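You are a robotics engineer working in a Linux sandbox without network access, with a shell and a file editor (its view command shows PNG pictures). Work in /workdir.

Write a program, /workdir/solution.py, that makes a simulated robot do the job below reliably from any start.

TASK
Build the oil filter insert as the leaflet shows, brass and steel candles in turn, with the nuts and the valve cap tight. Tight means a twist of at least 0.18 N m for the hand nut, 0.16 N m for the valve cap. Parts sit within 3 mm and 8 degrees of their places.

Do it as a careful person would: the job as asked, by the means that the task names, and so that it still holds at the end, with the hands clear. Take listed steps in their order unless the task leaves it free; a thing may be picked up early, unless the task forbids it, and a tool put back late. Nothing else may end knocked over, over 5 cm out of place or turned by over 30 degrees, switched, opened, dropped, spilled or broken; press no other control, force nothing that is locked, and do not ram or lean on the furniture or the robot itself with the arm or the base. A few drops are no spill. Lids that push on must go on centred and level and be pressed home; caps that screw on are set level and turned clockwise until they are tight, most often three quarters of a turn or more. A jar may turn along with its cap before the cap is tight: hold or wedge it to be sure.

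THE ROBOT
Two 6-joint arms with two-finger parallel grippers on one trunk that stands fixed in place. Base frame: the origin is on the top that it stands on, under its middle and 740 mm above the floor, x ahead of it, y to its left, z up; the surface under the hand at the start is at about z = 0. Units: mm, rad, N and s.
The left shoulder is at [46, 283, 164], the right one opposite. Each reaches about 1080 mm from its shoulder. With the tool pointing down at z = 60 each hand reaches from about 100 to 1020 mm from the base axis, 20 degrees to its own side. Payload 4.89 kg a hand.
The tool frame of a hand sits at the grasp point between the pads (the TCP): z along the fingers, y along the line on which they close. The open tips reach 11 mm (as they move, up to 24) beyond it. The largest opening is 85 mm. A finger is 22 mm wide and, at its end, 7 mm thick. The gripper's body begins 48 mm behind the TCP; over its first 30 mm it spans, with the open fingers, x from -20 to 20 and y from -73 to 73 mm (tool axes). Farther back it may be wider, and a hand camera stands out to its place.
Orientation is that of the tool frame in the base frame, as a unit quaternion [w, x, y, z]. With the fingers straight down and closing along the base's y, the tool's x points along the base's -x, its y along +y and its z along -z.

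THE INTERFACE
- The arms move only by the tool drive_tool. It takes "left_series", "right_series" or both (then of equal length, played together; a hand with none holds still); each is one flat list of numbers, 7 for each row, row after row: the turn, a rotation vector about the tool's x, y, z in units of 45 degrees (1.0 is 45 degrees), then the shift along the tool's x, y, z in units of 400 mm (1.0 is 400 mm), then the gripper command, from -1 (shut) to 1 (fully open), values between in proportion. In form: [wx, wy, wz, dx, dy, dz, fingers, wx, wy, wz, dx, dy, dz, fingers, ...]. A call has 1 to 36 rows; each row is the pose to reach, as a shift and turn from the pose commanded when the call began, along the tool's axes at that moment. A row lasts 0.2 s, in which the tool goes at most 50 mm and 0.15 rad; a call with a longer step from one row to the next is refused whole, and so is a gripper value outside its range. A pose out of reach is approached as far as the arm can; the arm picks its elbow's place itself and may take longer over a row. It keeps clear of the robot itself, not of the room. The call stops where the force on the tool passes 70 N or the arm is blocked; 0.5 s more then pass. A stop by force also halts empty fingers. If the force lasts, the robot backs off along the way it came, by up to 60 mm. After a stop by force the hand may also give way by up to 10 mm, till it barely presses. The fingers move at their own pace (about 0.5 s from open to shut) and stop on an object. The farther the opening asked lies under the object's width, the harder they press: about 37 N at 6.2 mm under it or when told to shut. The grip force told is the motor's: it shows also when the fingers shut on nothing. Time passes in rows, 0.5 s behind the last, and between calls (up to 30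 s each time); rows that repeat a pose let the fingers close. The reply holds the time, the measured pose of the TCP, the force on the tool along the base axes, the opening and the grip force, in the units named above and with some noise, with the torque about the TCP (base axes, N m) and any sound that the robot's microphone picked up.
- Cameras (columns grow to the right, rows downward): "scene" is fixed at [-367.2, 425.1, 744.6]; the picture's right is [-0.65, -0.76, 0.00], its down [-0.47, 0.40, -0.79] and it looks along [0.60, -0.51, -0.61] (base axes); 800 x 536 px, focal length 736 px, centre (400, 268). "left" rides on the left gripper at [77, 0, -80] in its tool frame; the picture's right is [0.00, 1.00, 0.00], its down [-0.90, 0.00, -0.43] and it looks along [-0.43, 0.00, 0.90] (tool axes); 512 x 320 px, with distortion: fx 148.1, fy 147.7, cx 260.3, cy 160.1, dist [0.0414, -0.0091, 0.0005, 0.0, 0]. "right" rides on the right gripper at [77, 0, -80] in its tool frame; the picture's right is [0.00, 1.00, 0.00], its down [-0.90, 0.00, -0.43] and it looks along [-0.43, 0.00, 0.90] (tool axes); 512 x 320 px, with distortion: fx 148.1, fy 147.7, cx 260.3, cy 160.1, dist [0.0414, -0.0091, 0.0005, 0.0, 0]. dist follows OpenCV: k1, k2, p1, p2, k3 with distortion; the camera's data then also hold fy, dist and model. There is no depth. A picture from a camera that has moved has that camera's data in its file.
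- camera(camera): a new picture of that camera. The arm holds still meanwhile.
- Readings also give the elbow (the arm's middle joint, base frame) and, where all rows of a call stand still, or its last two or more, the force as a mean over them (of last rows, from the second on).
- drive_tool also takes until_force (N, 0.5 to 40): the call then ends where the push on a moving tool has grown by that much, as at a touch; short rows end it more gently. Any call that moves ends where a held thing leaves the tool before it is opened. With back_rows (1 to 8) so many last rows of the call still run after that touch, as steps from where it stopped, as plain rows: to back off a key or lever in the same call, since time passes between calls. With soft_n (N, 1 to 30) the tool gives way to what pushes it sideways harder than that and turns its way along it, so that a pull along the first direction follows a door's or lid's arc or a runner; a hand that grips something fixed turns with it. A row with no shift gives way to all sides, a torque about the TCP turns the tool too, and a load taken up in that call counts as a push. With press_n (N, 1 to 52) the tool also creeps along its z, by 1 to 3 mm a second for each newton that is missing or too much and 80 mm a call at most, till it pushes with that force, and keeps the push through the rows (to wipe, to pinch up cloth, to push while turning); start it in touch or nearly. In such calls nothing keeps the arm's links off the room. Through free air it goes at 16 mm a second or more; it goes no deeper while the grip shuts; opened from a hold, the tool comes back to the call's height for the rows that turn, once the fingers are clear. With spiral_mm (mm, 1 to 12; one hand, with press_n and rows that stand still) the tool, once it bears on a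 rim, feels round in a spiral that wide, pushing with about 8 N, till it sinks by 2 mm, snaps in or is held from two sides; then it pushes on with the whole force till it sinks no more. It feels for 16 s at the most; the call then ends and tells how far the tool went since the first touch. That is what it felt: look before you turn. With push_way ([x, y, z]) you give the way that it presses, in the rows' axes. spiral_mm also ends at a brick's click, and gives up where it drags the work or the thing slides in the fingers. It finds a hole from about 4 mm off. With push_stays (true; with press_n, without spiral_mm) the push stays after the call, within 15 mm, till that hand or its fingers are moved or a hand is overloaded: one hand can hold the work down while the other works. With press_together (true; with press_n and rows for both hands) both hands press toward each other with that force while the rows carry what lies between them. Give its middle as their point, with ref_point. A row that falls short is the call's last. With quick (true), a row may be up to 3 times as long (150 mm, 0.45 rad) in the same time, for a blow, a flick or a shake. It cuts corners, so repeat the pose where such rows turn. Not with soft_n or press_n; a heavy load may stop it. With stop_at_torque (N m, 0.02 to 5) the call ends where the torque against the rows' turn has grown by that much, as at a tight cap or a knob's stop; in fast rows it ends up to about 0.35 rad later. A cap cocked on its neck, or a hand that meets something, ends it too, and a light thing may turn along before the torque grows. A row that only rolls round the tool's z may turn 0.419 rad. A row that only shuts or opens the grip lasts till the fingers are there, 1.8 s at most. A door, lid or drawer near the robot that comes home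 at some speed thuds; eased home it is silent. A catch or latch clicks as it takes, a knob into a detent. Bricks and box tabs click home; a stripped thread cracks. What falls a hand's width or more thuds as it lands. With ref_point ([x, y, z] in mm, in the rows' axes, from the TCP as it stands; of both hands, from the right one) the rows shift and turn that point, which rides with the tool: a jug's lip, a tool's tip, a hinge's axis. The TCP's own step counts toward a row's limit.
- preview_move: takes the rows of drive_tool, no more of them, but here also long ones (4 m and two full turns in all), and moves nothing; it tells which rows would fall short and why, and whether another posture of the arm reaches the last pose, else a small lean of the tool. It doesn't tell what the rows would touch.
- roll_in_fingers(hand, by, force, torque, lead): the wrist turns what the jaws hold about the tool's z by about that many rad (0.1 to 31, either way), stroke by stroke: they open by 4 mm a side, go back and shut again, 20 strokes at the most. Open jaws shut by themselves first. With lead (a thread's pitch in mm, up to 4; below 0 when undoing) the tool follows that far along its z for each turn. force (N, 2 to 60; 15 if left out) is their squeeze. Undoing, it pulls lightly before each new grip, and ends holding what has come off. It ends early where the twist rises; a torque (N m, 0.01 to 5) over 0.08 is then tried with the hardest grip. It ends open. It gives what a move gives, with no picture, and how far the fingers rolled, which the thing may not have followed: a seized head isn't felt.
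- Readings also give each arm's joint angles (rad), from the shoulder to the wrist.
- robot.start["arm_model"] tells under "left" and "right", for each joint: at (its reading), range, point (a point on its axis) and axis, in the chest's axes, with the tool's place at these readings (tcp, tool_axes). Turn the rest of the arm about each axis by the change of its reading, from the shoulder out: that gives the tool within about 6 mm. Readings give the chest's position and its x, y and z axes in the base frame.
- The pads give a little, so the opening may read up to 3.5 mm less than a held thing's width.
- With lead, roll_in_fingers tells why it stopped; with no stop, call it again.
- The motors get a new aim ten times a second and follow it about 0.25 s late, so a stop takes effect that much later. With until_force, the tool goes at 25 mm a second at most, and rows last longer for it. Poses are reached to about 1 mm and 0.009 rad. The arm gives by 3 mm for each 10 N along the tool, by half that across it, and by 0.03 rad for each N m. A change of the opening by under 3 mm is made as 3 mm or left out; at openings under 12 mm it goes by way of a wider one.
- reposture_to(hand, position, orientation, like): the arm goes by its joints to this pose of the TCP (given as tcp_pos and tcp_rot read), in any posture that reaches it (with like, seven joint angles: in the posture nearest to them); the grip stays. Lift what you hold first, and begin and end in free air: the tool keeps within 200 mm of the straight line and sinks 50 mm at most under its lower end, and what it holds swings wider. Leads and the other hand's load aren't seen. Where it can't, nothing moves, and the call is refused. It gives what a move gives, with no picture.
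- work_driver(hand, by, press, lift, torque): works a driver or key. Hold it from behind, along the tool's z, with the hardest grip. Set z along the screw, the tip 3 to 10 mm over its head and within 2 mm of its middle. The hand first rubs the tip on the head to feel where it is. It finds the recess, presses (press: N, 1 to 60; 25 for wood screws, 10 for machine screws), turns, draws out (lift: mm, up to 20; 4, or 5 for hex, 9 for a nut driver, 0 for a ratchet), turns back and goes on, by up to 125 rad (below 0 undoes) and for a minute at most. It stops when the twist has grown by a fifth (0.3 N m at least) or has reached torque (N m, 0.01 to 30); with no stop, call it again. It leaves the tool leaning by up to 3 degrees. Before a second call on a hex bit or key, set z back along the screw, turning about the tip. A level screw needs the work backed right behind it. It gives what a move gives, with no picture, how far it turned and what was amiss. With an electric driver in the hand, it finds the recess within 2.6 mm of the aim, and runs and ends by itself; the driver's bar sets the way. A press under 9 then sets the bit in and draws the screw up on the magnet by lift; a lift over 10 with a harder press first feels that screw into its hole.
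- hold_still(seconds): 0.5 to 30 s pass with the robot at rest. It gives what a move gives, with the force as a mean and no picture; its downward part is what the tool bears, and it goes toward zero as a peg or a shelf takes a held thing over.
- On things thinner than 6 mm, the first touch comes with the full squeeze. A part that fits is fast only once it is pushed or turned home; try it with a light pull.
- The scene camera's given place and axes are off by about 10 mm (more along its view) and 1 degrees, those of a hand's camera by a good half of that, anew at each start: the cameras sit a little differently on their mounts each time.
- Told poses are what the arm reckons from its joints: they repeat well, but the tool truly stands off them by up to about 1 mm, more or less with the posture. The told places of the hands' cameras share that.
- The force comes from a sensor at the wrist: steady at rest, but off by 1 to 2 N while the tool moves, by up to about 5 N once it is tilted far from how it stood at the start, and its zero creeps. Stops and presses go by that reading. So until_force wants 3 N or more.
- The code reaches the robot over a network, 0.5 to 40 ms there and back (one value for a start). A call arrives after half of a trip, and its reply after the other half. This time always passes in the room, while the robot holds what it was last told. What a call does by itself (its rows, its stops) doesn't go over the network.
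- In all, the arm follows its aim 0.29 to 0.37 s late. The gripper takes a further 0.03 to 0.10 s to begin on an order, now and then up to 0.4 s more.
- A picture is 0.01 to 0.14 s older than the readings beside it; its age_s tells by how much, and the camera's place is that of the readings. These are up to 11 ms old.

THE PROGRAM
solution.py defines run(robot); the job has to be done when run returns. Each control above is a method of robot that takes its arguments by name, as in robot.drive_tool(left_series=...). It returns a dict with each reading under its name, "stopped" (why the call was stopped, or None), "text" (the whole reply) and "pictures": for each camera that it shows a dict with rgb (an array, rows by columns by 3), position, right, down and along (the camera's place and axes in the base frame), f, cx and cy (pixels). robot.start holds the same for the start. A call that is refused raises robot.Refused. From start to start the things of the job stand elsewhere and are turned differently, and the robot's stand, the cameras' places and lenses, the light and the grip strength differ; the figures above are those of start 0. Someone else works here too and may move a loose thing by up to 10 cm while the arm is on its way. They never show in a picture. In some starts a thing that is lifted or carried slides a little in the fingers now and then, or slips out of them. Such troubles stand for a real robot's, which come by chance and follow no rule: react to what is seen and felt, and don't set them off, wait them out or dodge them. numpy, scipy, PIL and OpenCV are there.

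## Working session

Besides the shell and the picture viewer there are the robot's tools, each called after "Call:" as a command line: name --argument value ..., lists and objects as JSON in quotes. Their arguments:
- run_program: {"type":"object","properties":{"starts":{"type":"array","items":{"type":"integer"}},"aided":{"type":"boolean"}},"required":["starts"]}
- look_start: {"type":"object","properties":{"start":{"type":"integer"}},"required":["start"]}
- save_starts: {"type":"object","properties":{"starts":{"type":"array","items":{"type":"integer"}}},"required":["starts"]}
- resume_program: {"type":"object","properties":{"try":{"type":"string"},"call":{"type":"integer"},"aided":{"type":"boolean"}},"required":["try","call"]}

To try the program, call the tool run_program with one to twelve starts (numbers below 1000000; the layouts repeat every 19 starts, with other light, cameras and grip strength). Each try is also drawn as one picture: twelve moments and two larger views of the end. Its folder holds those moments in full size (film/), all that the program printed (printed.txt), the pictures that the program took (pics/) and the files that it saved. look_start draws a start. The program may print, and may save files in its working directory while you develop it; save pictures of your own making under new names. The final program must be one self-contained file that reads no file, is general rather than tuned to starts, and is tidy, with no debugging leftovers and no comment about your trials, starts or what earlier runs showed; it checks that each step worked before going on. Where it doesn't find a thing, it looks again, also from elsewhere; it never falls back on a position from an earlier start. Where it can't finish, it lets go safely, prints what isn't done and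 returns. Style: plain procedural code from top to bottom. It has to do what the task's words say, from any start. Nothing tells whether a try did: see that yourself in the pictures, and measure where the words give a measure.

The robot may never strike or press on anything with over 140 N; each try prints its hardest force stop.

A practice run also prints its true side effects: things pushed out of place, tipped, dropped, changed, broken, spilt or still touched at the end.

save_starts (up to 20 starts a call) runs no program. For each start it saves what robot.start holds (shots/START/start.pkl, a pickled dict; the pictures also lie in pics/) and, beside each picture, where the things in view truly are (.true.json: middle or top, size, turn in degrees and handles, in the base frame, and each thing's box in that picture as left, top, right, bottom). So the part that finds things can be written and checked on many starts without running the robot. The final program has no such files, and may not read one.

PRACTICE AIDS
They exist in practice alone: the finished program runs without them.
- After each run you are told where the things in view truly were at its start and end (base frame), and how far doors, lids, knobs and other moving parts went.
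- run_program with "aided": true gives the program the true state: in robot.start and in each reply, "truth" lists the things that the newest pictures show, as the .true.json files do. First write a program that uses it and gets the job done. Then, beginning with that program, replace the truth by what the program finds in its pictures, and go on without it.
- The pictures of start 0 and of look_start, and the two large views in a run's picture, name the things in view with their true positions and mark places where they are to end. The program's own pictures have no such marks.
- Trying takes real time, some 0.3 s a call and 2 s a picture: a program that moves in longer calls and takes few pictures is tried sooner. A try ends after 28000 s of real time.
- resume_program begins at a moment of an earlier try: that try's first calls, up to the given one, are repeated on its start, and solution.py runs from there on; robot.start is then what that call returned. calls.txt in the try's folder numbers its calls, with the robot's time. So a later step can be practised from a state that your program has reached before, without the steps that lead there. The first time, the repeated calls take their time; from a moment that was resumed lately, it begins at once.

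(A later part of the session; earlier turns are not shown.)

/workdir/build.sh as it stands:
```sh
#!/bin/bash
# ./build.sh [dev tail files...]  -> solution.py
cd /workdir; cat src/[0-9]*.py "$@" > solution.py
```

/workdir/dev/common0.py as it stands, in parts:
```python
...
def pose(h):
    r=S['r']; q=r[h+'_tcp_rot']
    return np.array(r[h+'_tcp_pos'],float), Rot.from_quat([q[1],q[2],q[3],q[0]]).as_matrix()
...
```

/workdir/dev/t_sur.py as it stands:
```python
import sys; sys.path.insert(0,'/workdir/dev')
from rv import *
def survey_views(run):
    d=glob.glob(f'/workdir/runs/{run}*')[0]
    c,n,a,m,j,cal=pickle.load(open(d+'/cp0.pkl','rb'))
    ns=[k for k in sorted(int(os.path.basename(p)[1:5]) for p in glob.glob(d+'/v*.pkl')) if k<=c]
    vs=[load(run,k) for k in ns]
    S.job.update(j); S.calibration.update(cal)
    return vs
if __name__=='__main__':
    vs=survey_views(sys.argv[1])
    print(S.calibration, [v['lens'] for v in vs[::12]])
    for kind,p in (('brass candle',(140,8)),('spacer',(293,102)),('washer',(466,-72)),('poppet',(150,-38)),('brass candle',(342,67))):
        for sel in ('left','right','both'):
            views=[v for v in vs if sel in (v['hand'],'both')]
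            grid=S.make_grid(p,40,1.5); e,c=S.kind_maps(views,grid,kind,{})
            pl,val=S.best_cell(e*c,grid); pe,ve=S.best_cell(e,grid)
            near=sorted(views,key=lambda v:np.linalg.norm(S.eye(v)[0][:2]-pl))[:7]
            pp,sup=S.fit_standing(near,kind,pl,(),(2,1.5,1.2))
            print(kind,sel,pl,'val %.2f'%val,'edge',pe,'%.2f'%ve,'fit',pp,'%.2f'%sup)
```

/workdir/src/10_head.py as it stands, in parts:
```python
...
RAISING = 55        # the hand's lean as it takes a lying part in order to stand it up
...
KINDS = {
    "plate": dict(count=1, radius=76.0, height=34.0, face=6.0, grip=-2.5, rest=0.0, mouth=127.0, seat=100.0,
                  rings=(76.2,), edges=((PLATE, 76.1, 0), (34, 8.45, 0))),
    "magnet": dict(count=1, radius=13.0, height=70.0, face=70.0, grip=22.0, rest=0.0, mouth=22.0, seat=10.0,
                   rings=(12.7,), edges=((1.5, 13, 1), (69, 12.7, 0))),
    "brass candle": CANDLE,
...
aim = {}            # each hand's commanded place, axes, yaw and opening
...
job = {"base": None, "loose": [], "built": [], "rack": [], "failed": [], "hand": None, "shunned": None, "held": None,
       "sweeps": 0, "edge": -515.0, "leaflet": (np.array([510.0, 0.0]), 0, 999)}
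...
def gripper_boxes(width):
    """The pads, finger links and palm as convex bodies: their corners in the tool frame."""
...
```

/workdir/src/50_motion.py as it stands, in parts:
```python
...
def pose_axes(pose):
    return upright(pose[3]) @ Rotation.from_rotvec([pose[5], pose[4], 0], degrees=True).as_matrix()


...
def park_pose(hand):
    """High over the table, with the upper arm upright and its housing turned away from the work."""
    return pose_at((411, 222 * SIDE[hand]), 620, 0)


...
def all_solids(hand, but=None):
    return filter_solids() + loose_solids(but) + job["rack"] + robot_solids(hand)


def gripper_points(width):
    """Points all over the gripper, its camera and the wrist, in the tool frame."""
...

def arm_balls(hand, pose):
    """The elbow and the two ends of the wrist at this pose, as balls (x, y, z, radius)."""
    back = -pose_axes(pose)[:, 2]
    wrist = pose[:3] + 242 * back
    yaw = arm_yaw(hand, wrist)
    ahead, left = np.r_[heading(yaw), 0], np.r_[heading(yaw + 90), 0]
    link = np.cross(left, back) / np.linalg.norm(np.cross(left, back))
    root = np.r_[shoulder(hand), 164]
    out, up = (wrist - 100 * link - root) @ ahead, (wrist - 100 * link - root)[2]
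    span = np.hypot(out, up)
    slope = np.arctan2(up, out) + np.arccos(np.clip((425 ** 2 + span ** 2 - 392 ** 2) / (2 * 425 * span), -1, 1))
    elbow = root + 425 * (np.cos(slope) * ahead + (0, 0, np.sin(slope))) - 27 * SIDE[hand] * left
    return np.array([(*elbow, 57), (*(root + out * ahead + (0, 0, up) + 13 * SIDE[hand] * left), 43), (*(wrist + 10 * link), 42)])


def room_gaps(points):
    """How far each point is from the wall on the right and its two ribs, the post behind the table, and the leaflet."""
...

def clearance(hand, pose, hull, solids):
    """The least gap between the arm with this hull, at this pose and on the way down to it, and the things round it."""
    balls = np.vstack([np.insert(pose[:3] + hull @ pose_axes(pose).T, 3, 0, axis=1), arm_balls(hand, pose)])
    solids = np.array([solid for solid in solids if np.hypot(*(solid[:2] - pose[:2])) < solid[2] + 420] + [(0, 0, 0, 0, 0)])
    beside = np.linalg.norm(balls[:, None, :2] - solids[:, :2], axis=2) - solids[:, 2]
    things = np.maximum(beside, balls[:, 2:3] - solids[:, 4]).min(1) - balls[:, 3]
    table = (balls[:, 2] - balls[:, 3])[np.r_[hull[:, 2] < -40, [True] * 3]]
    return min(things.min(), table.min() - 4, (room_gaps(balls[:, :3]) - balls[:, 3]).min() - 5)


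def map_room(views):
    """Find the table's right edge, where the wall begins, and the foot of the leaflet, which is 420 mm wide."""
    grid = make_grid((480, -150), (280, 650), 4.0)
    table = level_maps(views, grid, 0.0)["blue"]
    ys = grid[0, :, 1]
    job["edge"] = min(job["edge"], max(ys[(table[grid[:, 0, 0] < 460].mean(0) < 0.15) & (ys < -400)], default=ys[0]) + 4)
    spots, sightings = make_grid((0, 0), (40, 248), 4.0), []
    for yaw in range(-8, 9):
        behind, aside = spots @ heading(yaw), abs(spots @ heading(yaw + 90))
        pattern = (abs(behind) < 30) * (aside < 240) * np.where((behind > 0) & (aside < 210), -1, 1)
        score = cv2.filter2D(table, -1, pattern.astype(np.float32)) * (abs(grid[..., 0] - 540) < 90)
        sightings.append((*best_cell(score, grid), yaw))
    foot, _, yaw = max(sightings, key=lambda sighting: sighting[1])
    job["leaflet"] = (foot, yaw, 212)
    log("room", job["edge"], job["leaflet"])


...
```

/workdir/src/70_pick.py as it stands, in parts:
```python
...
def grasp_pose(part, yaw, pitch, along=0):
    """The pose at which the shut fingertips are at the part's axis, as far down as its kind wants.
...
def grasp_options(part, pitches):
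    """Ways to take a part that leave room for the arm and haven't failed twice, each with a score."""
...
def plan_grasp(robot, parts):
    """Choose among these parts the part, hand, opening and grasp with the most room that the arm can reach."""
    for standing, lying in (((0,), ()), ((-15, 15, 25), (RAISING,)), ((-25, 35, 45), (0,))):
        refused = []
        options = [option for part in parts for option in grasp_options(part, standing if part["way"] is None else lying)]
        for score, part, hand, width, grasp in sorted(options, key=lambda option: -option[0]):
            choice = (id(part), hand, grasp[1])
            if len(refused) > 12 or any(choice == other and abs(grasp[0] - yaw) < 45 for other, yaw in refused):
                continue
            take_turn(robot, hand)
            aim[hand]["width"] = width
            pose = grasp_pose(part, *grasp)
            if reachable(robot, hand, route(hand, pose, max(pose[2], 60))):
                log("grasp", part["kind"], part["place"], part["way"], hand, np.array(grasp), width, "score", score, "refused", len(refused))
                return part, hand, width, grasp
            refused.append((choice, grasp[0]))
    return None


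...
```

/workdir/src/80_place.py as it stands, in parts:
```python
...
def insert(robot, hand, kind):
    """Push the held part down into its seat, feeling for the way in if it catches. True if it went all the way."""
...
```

```bash
cd /workdir && grep -n -A12 "^def rows_for" src/50_motion.py && grep -n -A10 "^def gripper_points" src/50_motion.py && grep -n "150, 30" src/50_motion.py
```

```text
39:def rows_for(hand, poses):
40-    rows, turn = [], np.zeros(3)
41-    for pose in poses:
42-        # Past half a turn, the rotation vector keeps growing instead of flipping over.
43-        short = Rotation.from_matrix(aim[hand]["axes"].T @ pose_axes(pose)).as_rotvec()
44-        turn = min(short, short * (1 - 2 * np.pi / max(np.linalg.norm(short), 1e-6)),
45-                   key=lambda option: np.linalg.norm(option - turn))
46-        shift = aim[hand]["axes"].T @ (pose[:3] - aim[hand]["place"]) / 400
47-        rows += [*turn / (np.pi / 4), *shift, aim[hand]["width"] / 42.6 - 1]
48-    return {hand + "_series": [float(value) for value in rows]}
49-
50-
51-def between(start, waypoints, step, turn):
222:def gripper_points(width):
223-    """Points all over the gripper, its camera and the wrist, in the tool frame."""
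224-    bodies = gripper_boxes(width)
225-    for x, y, z in (((45, 105), (-25, 25), (-66, -110)), ((-38, 38), (-55, 55), (-70, -130)), ((-40, 40), (-40, 40), (-130, -280))):
226-        bodies.append(np.array([(a, b, c) for c in z for b in y for a in x]))
227-    shares = np.linspace(0, 1, 5)
228-    blend = np.stack([1 - shares, shares], 1)
229-    return np.vstack([np.einsum("ai,bj,ck,ijkd->abcd", blend, blend, blend, body.reshape(2, 2, 2, 3)).reshape(-1, 3)
230-                      for body in bodies])
231-
232-
132:        poses = between(aim[hand]["pose"], waypoints, 150, 30)
```

```bash
cd /workdir && python3 - <<'E'
p='src/50_motion.py'; s=open(p).read()
a=s.index('def gripper_points('); b=s.index('def arm_balls(')
s=s[:a]+'''def gripper_points(width):
    """Points about 7 mm apart all over the gripper, its camera and the wrist, in the tool frame."""
    bodies, points = gripper_boxes(width), []
    for x, y, z in (((45, 105), (-25, 25), (-66, -110)), ((-38, 38), (-55, 55), (-70, -130)), ((-40, 40), (-40, 40), (-130, -230))):
        bodies.append(np.array([(a, b, c) for c in z for b in y for a in x]))
    for body in bodies:
        corners = body.reshape(2, 2, 2, 3)
        shares = [np.linspace(0, 1, 2 + int(np.linalg.norm(np.diff(corners, axis=k), axis=3).max() / 7)) for k in range(3)]
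        block = np.einsum("ia,jb,kc,ijkd->abcd", *[np.array([1 - share, share]) for share in shares], corners)
        skin = np.ones(block.shape[:3], bool)
        skin[1:-1, 1:-1, 1:-1] = False
        points.append(block[skin])
    return np.vstack(points)


'''+s[b:]
a=s.index('def clearance('); b=s.index('def map_room(')
s=s[:a]+'''def clearance(hand, pose, hull, solids):
    """The least gap between the arm with this hull, at this pose and on the way down to it, and the things round it."""
    balls = np.vstack([np.insert(pose[:3] + hull @ pose_axes(pose).T, 3, 0, axis=1), arm_balls(hand, pose)])
    x, y, z, size = balls.T
    gap = min((z - size)[np.r_[hull[:, 2] < -40, [True] * 3]].min() - 4, (room_gaps(balls[:, :3]) - size).min() - 5)
    for at_x, at_y, radius, _, top in solids:
        gap = min(gap, (np.maximum(np.sqrt((x - at_x) ** 2 + (y - at_y) ** 2) - radius, z - top) - size).min())
    return gap


'''+s[b:]
open(p,'w').write(s)
E
./build.sh dev/tail.py; cat > /tmp/a.py <<'E'
import sys,time; sys.path.insert(0,'/workdir/dev')
from t_sur import *
S.log=lambda *a:print(*a)
print(len(S.gripper_points(34)))
for run in ('021_start20','021_start32','021_start29','019_start21'):
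    vs=survey_views(run)
    for p in S.job['loose']: p.setdefault('way',None); p.setdefault('rest',S.KINDS[p['kind']]['rest'])
    S.job['edge']=-515; S.job['failed']=[]; S.job['shunned']=None
    S.map_room(vs)
    for h in S.SIDE: S.aim[h]={'pose':S.park_pose(h),'width':40}
    for kind in ('plate','poppet','magnet'):
        part=[p for p in S.job['loose'] if p['kind']==kind][0]
        for pitches in ((0,),(-15,15,25)):
            t=time.time(); o=sorted(S.grasp_options(part,pitches),key=lambda o:-o[0])
            print(' ',run,kind,part['place'].round(),pitches,len(o),[(round(x[0],1),x[2],round(x[4][0]),x[4][1]) for x in o[:2]],'%.1fs'%(time.time()-t))
            if o and o[0][0]>8: break
E
python3 /tmp/a.py | sed 's/np.float64//g'
```

```text
3662
room -720.0 (array([ 512., -184.]), 0, 212)
  021_start20 plate [ 287. -376.] (0,) 132 [((10.2), 'left', -65, 0), ((10.2), 'left', -55, 0)] 0.3s
  021_start20 poppet [614.  79.] (0,) 0 [] 0.3s
  021_start20 poppet [614.  79.] (-15, 15, 25) 2 [((-6.5), 'right', -48, -15), ((-8.5), 'right', -48, -15)] 0.8s
  021_start20 magnet [ 442. -328.] (0,) 132 [((15.0), 'right', -6, 0), ((14.9), 'right', 4, 0)] 0.3s
room -520.0 (array([524.,  20.]), 3, 212)
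  021_start32 plate [ 195. -217.] (0,) 132 [((13.5), 'left', -66, 0), ((13.5), 'left', -56, 0)] 0.3s
  021_start32 poppet [161. 403.] (0,) 4 [((-4.8), 'right', 174, 0), ((-5.0), 'right', 164, 0)] 0.1s
  021_start32 poppet [161. 403.] (-15, 15, 25) 16 [((5.4), 'right', 164, -15), ((5.1), 'right', 174, -15)] 0.3s
  021_start32 magnet [ 468. -124.] (0,) 132 [((14.9), 'right', 1, 0), ((14.7), 'right', -9, 0)] 0.3s
room -720.0 (array([ 520., -240.]), 0, 212)
  021_start29 plate [ 244. -493.] (0,) 0 [] 0.0s
  021_start29 plate [ 244. -493.] (-15, 15, 25) 96 [((9.8), 'right', -24, 15), ((9.8), 'right', -14, 15)] 0.2s
  021_start29 poppet [241. 135.] (0,) 132 [((13.9), 'right', -51, 0), ((13.8), 'right', -41, 0)] 0.3s
  021_start29 magnet [324. -69.] (0,) 132 [((14.1), 'right', 35, 0), ((13.6), 'right', 45, 0)] 0.3s
room -520.0 (array([528.,  20.]), -3, 212)
  019_start21 plate [ 192. -253.] (0,) 56 [((12.9), 'left', -58, 0), ((12.9), 'left', -48, 0)] 0.1s
  019_start21 poppet [ 84. 108.] (0,) 102 [((13.0), 'right', 23, 0), ((12.9), 'right', 3, 0)] 0.3s
  019_start21 magnet [ 263. -112.] (0,) 132 [((14.8), 'right', 35, 0), ((14.6), 'right', 45, 0)] 0.3s
```

```bash
cd /workdir && python3 - <<'E'
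p='src/70_pick.py'; s=open(p).read()
s=s.replace('''    """Choose among these parts the part, hand, opening and grasp with the most room that the arm can reach."""
    for standing, lying in (((0,), ()), ((-15, 15, 25), (RAISING,)), ((-25, 35, 45), (0,))):
        refused = []
        options = [option for part in parts for option in grasp_options(part, standing if part["way"] is None else lying)]
        for score, part, hand, width, grasp in sorted(options, key=lambda option: -option[0]):
            choice = (id(part), hand, grasp[1])
            if len(refused) > 12 or any(''','''    """Choose among these parts the part, hand, opening and grasp with the most room that the arm can reach.

    Leaning grasps come in only where no straight one is good enough.
    """
    options, refused = [], []
    for standing, lying, least in (((0,), (), 5), ((-15, 15, 25), (RAISING,), 0), ((-35, -25, 35, 45), (0,), -99)):
        options += [option for part in parts for option in grasp_options(part, standing if part["way"] is None else lying)]
        for score, part, hand, width, grasp in sorted(options, key=lambda option: -option[0]):
            choice = (id(part), hand, grasp[1])
            if score < least or any(''')
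open(p,'w').write(s)
E
./build.sh dev/tail.py; cat > /tmp/a.py <<'E'
import sys,time; sys.path.insert(0,'/workdir/dev')
from t_sur import *
S.log=lambda *a:print(*a)
vs=survey_views('021_start20')
for p in S.job['loose']: p.setdefault('way',None); p.setdefault('rest',S.KINDS[p['kind']]['rest'])
S.job['edge']=-515; S.job['failed']=[]; S.job['shunned']=None
S.map_room(vs)
for h in S.SIDE: S.aim[h]={'pose':S.park_pose(h),'width':40}
part=[p for p in S.job['loose'] if p['kind']=='poppet'][0]
for pitch in (-35,-25,-15,0,15,25,35,45):
    o=sorted(S.grasp_options(part,(pitch,)),key=lambda o:-o[0])
    print(pitch,len(o),[(round(x[0],1),x[2],round(x[4][0]),round(S.clearance(x[2],S.grasp_pose(part,*x[4]),S.gripper_points(x[3]),S.all_solids(x[2],part)),1)) for x in o[:3]])
for hand in S.SIDE:
  for yaw in (-60,-30,0,30,60):
    pose=S.grasp_pose(part,yaw,0); h=S.gripper_points(28); P=pose[:3]+h@S.pose_axes(pose).T; g=S.room_gaps(P); b=S.arm_balls(hand,pose)
    print(hand,yaw,g.min().round(),h[g.argmin()],(S.room_gaps(b[:,:3])-b[:,3]).round())
E
python3 /tmp/a.py | sed 's/np.float64//g'
```

```text
room -720.0 (array([ 512., -184.]), 0, 212)
-35 8 [((0.4), 'left', -50, (8.1)), ((-1.1), 'right', -48, (8.1)), ((-1.6), 'left', -50, (8.1))]
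-25 8 [((1.9), 'right', -48, (8.9)), ((1.7), 'left', -50, (7.5)), ((0.5), 'right', -48, (9.4))]
-15 2 [((-6.5), 'right', -48, (-0.7)), ((-8.5), 'right', -48, (-0.7))]
0 0 []
15 0 []
25 0 []
35 14 [((-4.6), 'right', 142, (5.2)), ((-4.6), 'left', 140, (4.9)), ((-5.5), 'left', 120, (3.8))]
45 10 [((-2.1), 'left', 120, (8.7)), ((-4.1), 'left', 120, (8.7)), ((-6.9), 'right', 122, (5.8))]
left -60 -13.0 [-38.  55. -70.] [342.  55.   2.]
left -30 -16.0 [-38. -55. -70.] [342.  55.   2.]
left 0 -13.0 [ 13.33 -64.2  -53.5 ] [342.  55.   2.]
left 30 -16.0 [ 38. -55. -70.] [342.  55.   2.]
left 60 -28.0 [ 78.33 -25.   -66.  ] [342.  55.   2.]
right -60 -13.0 [-38.  55. -70.] [315.   3.   3.]
right -30 -16.0 [-38. -55. -70.] [315.   3.   3.]
right 0 -13.0 [ 13.33 -64.2  -53.5 ] [315.   3.   3.]
right 30 -16.0 [ 38. -55. -70.] [315.   3.   3.]
right 60 -28.0 [ 78.33 -25.   -66.  ] [315.   3.   3.]
```

Call:
run_program --starts '[20,23,27,29,32,33,34,35,36,37]'

```text
start 20: the program ran to its end; ended at 1033 s after 651 calls; force stops 0; side effects: none; picture: runs/025_start20/film.png
truly, at the start (base frame, mm): filter base middle [315.0, -125.0, 63.0], turned -92.0 degrees; magnet core middle [442.0, -328.0, 35.0], turned -25.0 degrees; brass filter candle middle [321.0, 41.0, 50.0], turned -96.0 degrees; steel filter candle middle [168.0, -228.0, 50.0], turned -120.0 degrees; brass filter candle middle [347.0, -14.0, 50.0], turned -89.0 degrees; steel filter candle middle [311.0, -252.0, 50.0], turned -102.0 degrees; brass filter candle middle [371.0, 43.0, 50.0], turned -103.0 degrees; steel filter candle middle [378.0, -261.0, 50.0], turned -96.0 degrees; spacer tube middle [480.0, 71.0, 39.0], turned -98.0 degrees; thick washer middle [460.0, -9.0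, 16.0], turned -87.0 degrees; spacer tube middle [499.0, 133.0, 39.0], turned -104.0 degrees; thick washer middle [462.0, -64.0, 16.0], turned -87.0 degrees; spacer tube middle [358.0, 106.0, 39.0], turned -84.0 degrees; thick washer middle [465.0, -119.0, 16.0], turned -87.0 degrees; filter top plate middle [287.0, -375.0, 17.0], turned -91.0 degrees; valve poppet middle [614.0, 79.0, 8.0], turned 114.0 degrees
truly, at the end (base frame, mm): filter base middle [315.0, -125.0, 63.0], turned -92.0 degrees; brass filter candle middle [323.0, -180.0, 59.0], turned 28.0 degrees; steel filter candle middle [327.0, -70.0, 59.0], turned -149.0 degrees; brass filter candle middle [263.0, -103.0, 59.0], turned 8.0 degrees; brass filter candle middle [359.0, -90.0, 59.0], turned 85.0 degrees; steel filter candle middle [262.0, -141.0, 59.0], turned -31.0 degrees; spacer tube middle [289.0, -75.0, 61.0], turned -46.0 degrees; thick washer middle [370.0, -127.0, 108.0], turned -15.0 degrees; filter top plate middle [314.0, -125.0, 117.0], turned -92.0 degrees; valve spring middle [314.0, -125.0, 132.0], turned -73.0 degrees; hand nut middle [289.0, -75.0, 117.0], turned -153.0 degrees; hand nut middle [285.0, -172.0, 117.0], turned -89.0 degrees; hand nut middle [371.0, -127.0, 117.0], turned 163.0 degrees; valve cap middle [314.0, -125.0, 135.0], turned -135.0 degrees
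The filter insert is built; its nuts and cap are tight.

start 23: the program ran to its end; ended at 1034 s after 629 calls; force stops 0; side effects: none; picture: runs/025_start23/film.png
truly, at the start (base frame, mm): filter base middle [332.0, -110.0, 63.0], turned -92.0 degrees; magnet core middle [469.0, -304.0, 35.0], turned -77.0 degrees; brass filter candle middle [209.0, -89.0, 50.0], turned -72.0 degrees; steel filter candle middle [216.0, -133.0, 50.0], turned -71.0 degrees; brass filter candle middle [318.0, 7.0, 50.0], turned -93.0 degrees; steel filter candle middle [183.0, -185.0, 50.0], turned -66.0 degrees; brass filter candle middle [376.0, 0.0, 50.0], turned -61.0 degrees; steel filter candle middle [356.0, -274.0, 50.0], turned -122.0 degrees; spacer tube middle [517.0, 52.0, 39.0], turned -54.0 degrees; thick washer middle [462.0, -59.0, 16.0], turned -90.0 degrees; spacer tube middle [455.0, 108.0, 39.0], turned -71.0 degrees; thick washer middle [462.0, -114.0, 16.0], turned -90.0 degrees; spacer tube middle [312.0, 174.0, 39.0], turned -87.0 degrees; thick washer middle [462.0, -169.0, 16.0], turned -90.0 degrees; filter top plate middle [341.0, -394.0, 17.0], turned 11.0 degrees; valve poppet middle [452.0, 177.0, 8.0], turned 114.0 degrees
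truly, at the end (base frame, mm): filter base middle [332.0, -109.0, 63.0], turned -92.0 degrees; brass filter candle middle [377.0, -75.0, 59.0], turned -45.0 degrees; steel filter candle middle [278.0, -127.0, 59.0], turned -17.0 degrees; brass filter candle middle [340.0, -165.0, 59.0], turned -5.0 degrees; steel filter candle middle [344.0, -55.0, 59.0], turned -35.0 degrees; brass filter candle middle [281.0, -88.0, 59.0], turned -53.0 degrees; steel filter candle middle [374.0, -147.0, 59.0], turned -62.0 degrees; thick washer middle [302.0, -157.0, 108.0], turned 44.0 degrees; filter top plate middle [333.0, -109.0, 117.0], turned 28.0 degrees; hand nut middle [388.0, -111.0, 117.0], turned 104.0 degrees; hand nut middle [302.0, -157.0, 117.0], turned -159.0 degrees; hand nut middle [306.0, -60.0, 117.0], turned 53.0 degrees; valve cap middle [333.0, -109.0, 135.0], turned 5.0 degrees
The filter insert is built; its nuts and cap are tight.

start 27: the program ran to its end; ended at 1135 s after 718 calls; force stops 0; side effects: none; picture: runs/025_start27/film.png
truly, at the start (base frame, mm): filter base middle [283.0, -122.0, 63.0], turned -92.0 degrees; magnet core middle [447.0, -296.0, 35.0], turned 61.0 degrees; brass filter candle middle [237.0, -4.0, 50.0], turned -111.0 degrees; steel filter candle middle [240.0, -259.0, 50.0], turned -122.0 degrees; brass filter candle middle [301.0, 20.0, 50.0], turned -71.0 degrees; steel filter candle middle [304.0, -250.0, 50.0], turned -69.0 degrees; brass filter candle middle [300.0, 65.0, 50.0], turned -65.0 degrees; steel filter candle middle [317.0, -300.0, 50.0], turned -94.0 degrees; spacer tube middle [391.0, 96.0, 39.0], turned -97.0 degrees; thick washer middle [414.0, -106.0, 16.0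], turned -83.0 degrees; spacer tube middle [453.0, 133.0, 39.0], turned -71.0 degrees; thick washer middle [420.0, -161.0, 16.0], turned -83.0 degrees; spacer tube middle [366.0, 220.0, 39.0], turned -80.0 degrees; thick washer middle [427.0, -215.0, 16.0], turned -83.0 degrees; filter top plate middle [261.0, -429.0, 17.0], turned 117.0 degrees; valve poppet middle [291.0, 135.0, 8.0], turned -2.0 degrees
truly, at the end (base frame, mm): filter base middle [283.0, -122.0, 63.0], turned -92.0 degrees; brass filter candle middle [231.0, -100.0, 59.0], turned -161.0 degrees; steel filter candle middle [294.0, -68.0, 59.0], turned -89.0 degrees; brass filter candle middle [326.0, -88.0, 59.0], turned 135.0 degrees; steel filter candle middle [324.0, -159.0, 59.0], turned 26.0 degrees; brass filter candle middle [290.0, -177.0, 59.0], turned -22.0 degrees; steel filter candle middle [229.0, -139.0, 59.0], turned -76.0 degrees; thick washer middle [338.0, -124.0, 108.0], turned -100.0 degrees; thick washer middle [253.0, -169.0, 108.0], turned 14.0 degrees; filter top plate middle [283.0, -122.0, 117.0], turned 147.0 degrees; hand nut middle [253.0, -169.0, 117.0], turned 156.0 degrees; hand nut middle [339.0, -124.0, 117.0], turned -139.0 degrees; hand nut middle [256.0, -73.0, 117.0], turned -101.0 degrees; valve cap middle [283.0, -122.0, 135.0], turned -132.0 degrees
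The filter insert is built; its nuts and cap are tight.

start 29: the program ran to its end; ended at 173 s after 151 calls; force stops 0; side effects: none; picture: runs/025_start29/film.png
truly, at the start (base frame, mm): filter base middle [180.0, -121.0, 63.0], turned 90.0 degrees; magnet core middle [323.0, -69.0, 35.0], turned -42.0 degrees; brass filter candle middle [271.0, 53.0, 50.0], turned -84.0 degrees; steel filter candle middle [236.0, -249.0, 50.0], turned -52.0 degrees; brass filter candle middle [404.0, -96.0, 50.0], turned -80.0 degrees; steel filter candle middle [309.0, -224.0, 50.0], turned -111.0 degrees; brass filter candle middle [313.0, 73.0, 50.0], turned -119.0 degrees; steel filter candle middle [356.0, -240.0, 50.0], turned -75.0 degrees; spacer tube middle [342.0, -3.0, 39.0], turned -110.0 degrees; thick washer middle [469.0, -68.0, 16.0], turned -90.0 degrees; spacer tube middle [437.0, 124.0, 39.0], turned -66.0 degrees; thick washer middle [469.0, -123.0, 16.0], turned -90.0 degrees; spacer tube middle [376.0, 244.0, 39.0], turned -118.0 degrees; thick washer middle [470.0, -178.0, 16.0], turned -90.0 degrees; valve poppet middle [241.0, 136.0, 8.0], turned 102.0 degrees; valve spring middle [202.0, 215.0, 10.0], turned -124.0 degrees
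truly, at the end (base frame, mm): filter base middle [180.0, -121.0, 63.0], turned 90.0 degrees; magnet core middle [323.0, -69.0, 35.0], turned -42.0 degrees; brass filter candle middle [271.0, 53.0, 50.0], turned -84.0 degrees; steel filter candle middle [236.0, -249.0, 50.0], turned -52.0 degrees; brass filter candle middle [404.0, -96.0, 50.0], turned -80.0 degrees; steel filter candle middle [309.0, -224.0, 50.0], turned -111.0 degrees; brass filter candle middle [313.0, 73.0, 50.0], turned -119.0 degrees; steel filter candle middle [356.0, -240.0, 50.0], turned -75.0 degrees; spacer tube middle [342.0, -3.0, 39.0], turned -110.0 degrees; thick washer middle [469.0, -68.0, 16.0], turned -90.0 degrees; spacer tube middle [437.0, 124.0, 39.0], turned -66.0 degrees; thick washer middle [469.0, -123.0, 16.0], turned -90.0 degrees; spacer tube middle [376.0, 244.0, 39.0], turned -118.0 degrees; thick washer middle [470.0, -178.0, 16.0], turned -90.0 degrees; filter top plate middle [244.0, -493.0, 17.0], turned 66.0 degrees; valve poppet middle [241.0, 136.0, 8.0], turned 102.0 degrees
Not done: the filter base was not found. Not in place: magnet, brass candle, brass candle, brass candle, steel candle, steel candle, steel candle, spacer, spacer, spacer, plate, washer, washer, washer, nut, nut, nut, poppet, spring, cap.

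start 32: the program ran to its end; ended at 1405 s after 7261 calls; force stops 0; side effects: none; picture: runs/025_start32/film.png
truly, at the start (base frame, mm): filter base middle [320.0, 73.0, 63.0], turned 94.0 degrees; magnet core middle [468.0, -126.0, 35.0], turned -119.0 degrees; brass filter candle middle [222.0, 227.0, 50.0], turned -67.0 degrees; steel filter candle middle [144.0, -5.0, 50.0], turned -109.0 degrees; brass filter candle middle [352.0, 246.0, 50.0], turned -100.0 degrees; steel filter candle middle [290.0, -63.0, 50.0], turned -106.0 degrees; brass filter candle middle [401.0, 215.0, 50.0], turned -72.0 degrees; steel filter candle middle [404.0, -86.0, 50.0], turned -85.0 degrees; spacer tube middle [340.0, 190.0, 39.0], turned -58.0 degrees; thick washer middle [465.0, 130.0, 16.0], turned -90.0 degrees; spacer tube middle [458.0, 362.0, 39.0], turned -79.0 degrees; thick washer middle [465.0, 75.0, 16.0], turned -90.0 degrees; spacer tube middle [557.0, 365.0, 39.0], turned -97.0 degrees; thick washer middle [465.0, 20.0, 16.0], turned -90.0 degrees; filter top plate middle [194.0, -217.0, 17.0], turned -47.0 degrees; valve poppet middle [162.0, 401.0, 8.0], turned 61.0 degrees
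truly, at the end (base frame, mm): filter base middle [320.0, 73.0, 63.0], turned 94.0 degrees; brass filter candle middle [306.0, 128.0, 59.0], turned -69.0 degrees; steel filter candle middle [371.0, 95.0, 59.0], turned -168.0 degrees; brass filter candle middle [373.0, 57.0, 59.0], turned -56.0 degrees; steel filter candle middle [313.0, 17.0, 59.0], turned 2.0 degrees; brass filter candle middle [279.0, 34.0, 59.0], turned 23.0 degrees; steel filter candle middle [274.0, 106.0, 59.0], turned -147.0 degrees; thick washer middle [344.0, 123.0, 108.0], turned -108.0 degrees; spacer tube middle [264.0, 70.0, 61.0], turned -112.0 degrees; thick washer middle [350.0, 27.0, 108.0], turned 96.0 degrees; thick washer middle [264.0, 70.0, 108.0], turned -11.0 degrees; filter top plate middle [320.0, 73.0, 117.0], turned -26.0 degrees; valve poppet middle [207.0, 394.0, 8.0], turned -151.0 degrees; valve spring middle [91.0, 208.0, 10.0], turned 79.0 degrees; hand nut middle [351.0, 26.0, 117.0], turned 1.0 degrees; hand nut middle [344.0, 123.0, 117.0], turned 107.0 degrees
Not done: a poppet could not be fitted. Not in place: poppet, spring, cap.

start 33: the program ran to its end; ended at 1161 s after 756 calls; force stops 0; side effects: none; picture: runs/025_start33/film.png
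truly, at the start (base frame, mm): filter base middle [223.0, -145.0, 63.0], turned -92.0 degrees; magnet core middle [166.0, -251.0, 35.0], turned 1.0 degrees; brass filter candle middle [230.0, -23.0, 50.0], turned -68.0 degrees; steel filter candle middle [330.0, -187.0, 50.0], turned -106.0 degrees; brass filter candle middle [377.0, -87.0, 50.0], turned -107.0 degrees; steel filter candle middle [300.0, -257.0, 50.0], turned -83.0 degrees; brass filter candle middle [319.0, 49.0, 50.0], turned -83.0 degrees; steel filter candle middle [401.0, -236.0, 50.0], turned -91.0 degrees; spacer tube middle [489.0, -11.0, 39.0], turned -92.0 degrees; thick washer middle [474.0, -132.0, 16.0], turned -89.0 degrees; spacer tube middle [370.0, 124.0, 39.0], turned -90.0 degrees; thick washer middle [475.0, -187.0, 16.0], turned -89.0 degrees; spacer tube middle [426.0, 121.0, 39.0], turned -114.0 degrees; thick washer middle [475.0, -242.0, 16.0], turned -89.0 degrees; filter top plate middle [241.0, -479.0, 17.0], turned 153.0 degrees; valve spring middle [500.0, 24.0, 10.0], turned -12.0 degrees
truly, at the end (base frame, mm): filter base middle [223.0, -145.0, 63.0], turned -92.0 degrees; brass filter candle middle [267.0, -111.0, 59.0], turned 159.0 degrees; steel filter candle middle [170.0, -163.0, 59.0], turned -98.0 degrees; brass filter candle middle [171.0, -125.0, 59.0], turned -48.0 degrees; steel filter candle middle [264.0, -183.0, 59.0], turned -26.0 degrees; brass filter candle middle [231.0, -201.0, 59.0], turned -18.0 degrees; steel filter candle middle [235.0, -91.0, 59.0], turned -129.0 degrees; spacer tube middle [196.0, -95.0, 61.0], turned -68.0 degrees; thick washer middle [278.0, -147.0, 108.0], turned -3.0 degrees; filter top plate middle [223.0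, -145.0, 117.0], turned 148.0 degrees; hand nut middle [196.0, -96.0, 117.0], turned 45.0 degrees; hand nut middle [279.0, -147.0, 117.0], turned -161.0 degrees; hand nut middle [193.0, -193.0, 117.0], turned -95.0 degrees; valve cap middle [223.0, -145.0, 135.0], turned 19.0 degrees
The filter insert is built; its nuts and cap are tight.

start 34: the program ran to its end; ended at 1099 s after 660 calls; force stops 0; side effects: none; picture: runs/025_start34/film.png
truly, at the start (base frame, mm): filter base middle [336.0, -148.0, 63.0], turned -90.0 degrees; magnet core middle [455.0, -358.0, 35.0], turned 25.0 degrees; brass filter candle middle [264.0, -44.0, 50.0], turned -86.0 degrees; steel filter candle middle [222.0, -279.0, 50.0], turned -107.0 degrees; brass filter candle middle [294.0, 16.0, 50.0], turned -118.0 degrees; steel filter candle middle [227.0, -155.0, 50.0], turned -95.0 degrees; brass filter candle middle [324.0, -36.0, 50.0], turned -79.0 degrees; steel filter candle middle [312.0, -288.0, 50.0], turned -101.0 degrees; spacer tube middle [344.0, 132.0, 39.0], turned -69.0 degrees; thick washer middle [467.0, -57.0, 16.0], turned -90.0 degrees; spacer tube middle [383.0, 172.0, 39.0], turned -108.0 degrees; thick washer middle [467.0, -112.0, 16.0], turned -90.0 degrees; spacer tube middle [292.0, 187.0, 39.0], turned -127.0 degrees; thick washer middle [467.0, -167.0, 16.0], turned -90.0 degrees; filter top plate middle [287.0, -433.0, 17.0], turned -89.0 degrees; valve poppet middle [224.0, -4.0, 8.0], turned -26.0 degrees
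truly, at the end (base frame, mm): filter base middle [336.0, -148.0, 63.0], turned -90.0 degrees; brass filter candle middle [284.0, -129.0, 59.0], turned -58.0 degrees; steel filter candle middle [379.0, -184.0, 59.0], turned 168.0 degrees; brass filter candle middle [379.0, -111.0, 59.0], turned -148.0 degrees; steel filter candle middle [346.0, -93.0, 59.0], turned -147.0 degrees; brass filter candle middle [347.0, -203.0, 59.0], turned 17.0 degrees; steel filter candle middle [284.0, -168.0, 59.0], turned -125.0 degrees; spacer tube middle [308.0, -99.0, 61.0], turned -75.0 degrees; thick washer middle [392.0, -147.0, 108.0], turned -8.0 degrees; thick washer middle [308.0, -196.0, 108.0], turned 63.0 degrees; filter top plate middle [337.0, -148.0, 117.0], turned -89.0 degrees; hand nut middle [308.0, -100.0, 117.0], turned -48.0 degrees; hand nut middle [392.0, -148.0, 117.0], turned 147.0 degrees; hand nut middle [309.0, -197.0, 117.0], turned -143.0 degrees; valve cap middle [337.0, -148.0, 135.0], turned -149.0 degrees
The filter insert is built; its nuts and cap are tight.

start 35: the program ran to its end; ended at 1018 s after 638 calls; force stops 0; side effects: none; picture: runs/025_start35/film.png
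truly, at the start (base frame, mm): filter base middle [277.0, -76.0, 63.0], turned 6.0 degrees; magnet core middle [479.0, -235.0, 35.0], turned -31.0 degrees; brass filter candle middle [186.0, 59.0, 50.0], turned -89.0 degrees; steel filter candle middle [165.0, -189.0, 50.0], turned -88.0 degrees; brass filter candle middle [283.0, 82.0, 50.0], turned -66.0 degrees; steel filter candle middle [262.0, -202.0, 50.0], turned -95.0 degrees; brass filter candle middle [401.0, 65.0, 50.0], turned -109.0 degrees; steel filter candle middle [375.0, -221.0, 50.0], turned -94.0 degrees; spacer tube middle [457.0, 115.0, 39.0], turned -72.0 degrees; thick washer middle [467.0, -24.0, 16.0], turned -94.0 degrees; spacer tube middle [507.0, 160.0, 39.0], turned -107.0 degrees; thick washer middle [464.0, -79.0, 16.0], turned -94.0 degrees; spacer tube middle [458.0, 261.0, 39.0], turned -57.0 degrees; thick washer middle [460.0, -134.0, 16.0], turned -94.0 degrees; filter top plate middle [298.0, -361.0, 17.0], turned 115.0 degrees; valve poppet middle [408.0, 114.0, 8.0], turned 120.0 degrees
truly, at the end (base frame, mm): filter base middle [277.0, -77.0, 63.0], turned 6.0 degrees; brass filter candle middle [330.0, -62.0, 59.0], turned -23.0 degrees; steel filter candle middle [309.0, -31.0, 59.0], turned -87.0 degrees; brass filter candle middle [263.0, -131.0, 59.0], turned 54.0 degrees; steel filter candle middle [221.0, -73.0, 59.0], turned -91.0 degrees; brass filter candle middle [237.0, -37.0, 59.0], turned -165.0 degrees; steel filter candle middle [301.0, -127.0, 59.0], turned -65.0 degrees; filter top plate middle [277.0, -78.0, 117.0], turned 125.0 degrees; hand nut middle [328.0, -100.0, 117.0], turned -53.0 degrees; hand nut middle [271.0, -21.0, 117.0], turned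 -28.0 degrees; hand nut middle [231.0, -109.0, 117.0], turned 151.0 degrees; valve cap middle [277.0, -78.0, 135.0], turned -104.0 degrees
The filter insert is built; its nuts and cap are tight.

start 36: the program ran to its end; ended at 1102 s after 671 calls; force stops 0; side effects: none; picture: runs/025_start36/film.png
truly, at the start (base frame, mm): filter base middle [313.0, -125.0, 63.0], turned -91.0 degrees; magnet core middle [432.0, -303.0, 35.0], turned 34.0 degrees; brass filter candle middle [153.0, -78.0, 50.0], turned -70.0 degrees; steel filter candle middle [186.0, -260.0, 50.0], turned -116.0 degrees; brass filter candle middle [298.0, 5.0, 50.0], turned -59.0 degrees; steel filter candle middle [264.0, -272.0, 50.0], turned -71.0 degrees; brass filter candle middle [404.0, -9.0, 50.0], turned -90.0 degrees; steel filter candle middle [317.0, -278.0, 50.0], turned -63.0 degrees; spacer tube middle [381.0, 111.0, 39.0], turned -107.0 degrees; thick washer middle [443.0, -84.0, 16.0], turned -88.0 degrees; spacer tube middle [434.0, 144.0, 39.0], turned -112.0 degrees; thick washer middle [445.0, -139.0, 16.0], turned -88.0 degrees; spacer tube middle [490.0, 160.0, 39.0], turned -114.0 degrees; thick washer middle [447.0, -194.0, 16.0], turned -88.0 degrees; filter top plate middle [350.0, -484.0, 17.0], turned 173.0 degrees; valve poppet middle [251.0, 82.0, 8.0], turned -41.0 degrees
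truly, at the end (base frame, mm): filter base middle [313.0, -125.0, 63.0], turned -92.0 degrees; brass filter candle middle [358.0, -91.0, 59.0], turned 127.0 degrees; steel filter candle middle [325.0, -70.0, 59.0], turned -146.0 degrees; brass filter candle middle [321.0, -180.0, 59.0], turned 35.0 degrees; steel filter candle middle [355.0, -163.0, 59.0], turned -170.0 degrees; brass filter candle middle [261.0, -104.0, 59.0], turned -90.0 degrees; steel filter candle middle [260.0, -142.0, 59.0], turned -105.0 degrees; thick washer middle [283.0, -173.0, 108.0], turned 55.0 degrees; thick washer middle [369.0, -127.0, 108.0], turned -150.0 degrees; filter top plate middle [313.0, -125.0, 117.0], turned 148.0 degrees; hand nut middle [287.0, -75.0, 117.0], turned 45.0 degrees; hand nut middle [283.0, -172.0, 117.0], turned -65.0 degrees; hand nut middle [369.0, -127.0, 117.0], turned 99.0 degrees; valve cap middle [313.0, -125.0, 135.0], turned 155.0 degrees
The filter insert is built; its nuts and cap are tight.

start 37: the program ran to its end; ended at 1156 s after 961 calls; force stops 0; side effects: none; picture: runs/025_start37/film.png
truly, at the start (base frame, mm): filter base middle [334.0, -129.0, 63.0], turned -93.0 degrees; magnet core middle [463.0, -265.0, 35.0], turned 158.0 degrees; brass filter candle middle [215.0, -113.0, 50.0], turned -62.0 degrees; steel filter candle middle [252.0, -306.0, 50.0], turned -82.0 degrees; brass filter candle middle [261.0, -3.0, 50.0], turned -90.0 degrees; steel filter candle middle [313.0, -287.0, 50.0], turned -103.0 degrees; brass filter candle middle [359.0, 35.0, 50.0], turned -60.0 degrees; steel filter candle middle [415.0, -288.0, 50.0], turned -111.0 degrees; spacer tube middle [297.0, 82.0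, 39.0], turned -90.0 degrees; thick washer middle [465.0, -70.0, 16.0], turned -90.0 degrees; spacer tube middle [487.0, 113.0, 39.0], turned -79.0 degrees; thick washer middle [465.0, -125.0, 16.0], turned -90.0 degrees; spacer tube middle [322.0, 241.0, 39.0], turned -93.0 degrees; thick washer middle [465.0, -180.0, 16.0], turned -90.0 degrees; valve poppet middle [572.0, 102.0, 8.0], turned -97.0 degrees; valve spring middle [252.0, 297.0, 10.0], turned -5.0 degrees
truly, at the end (base frame, mm): filter base middle [334.0, -129.0, 63.0], turned -93.0 degrees; magnet core middle [335.0, -129.0, 45.0], turned -171.0 degrees; steel filter candle middle [347.0, -74.0, 60.0], turned -50.0 degrees; brass filter candle middle [379.0, -95.0, 60.0], turned 82.0 degrees; steel filter candle middle [376.0, -167.0, 60.0], turned -23.0 degrees; brass filter candle middle [283.0, -107.0, 60.0], turned -98.0 degrees; steel filter candle middle [281.0, -146.0, 60.0], turned -52.0 degrees; spacer tube middle [309.0, -80.0, 61.0], turned -44.0 degrees; thick washer middle [309.0, -79.0, 108.0], turned -71.0 degrees; thick washer middle [304.0, -176.0, 108.0], turned 49.0 degrees; thick washer middle [151.0, -422.0, 2.0], turned -47.0 degrees; filter top plate middle [335.0, -129.0, 117.0], turned 148.0 degrees; valve poppet middle [572.0, 102.0, 8.0], turned -97.0 degrees; valve spring middle [252.0, 297.0, 10.0], turned -5.0 degrees; hand nut middle [111.0, -141.0, 7.0], turned 132.0 degrees; hand nut middle [378.0, 90.0, 7.0], turned 46.0 degrees
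Not done: a washer could not be fitted. Not in place: washer, nut, nut, nut, poppet, spring, cap.
```

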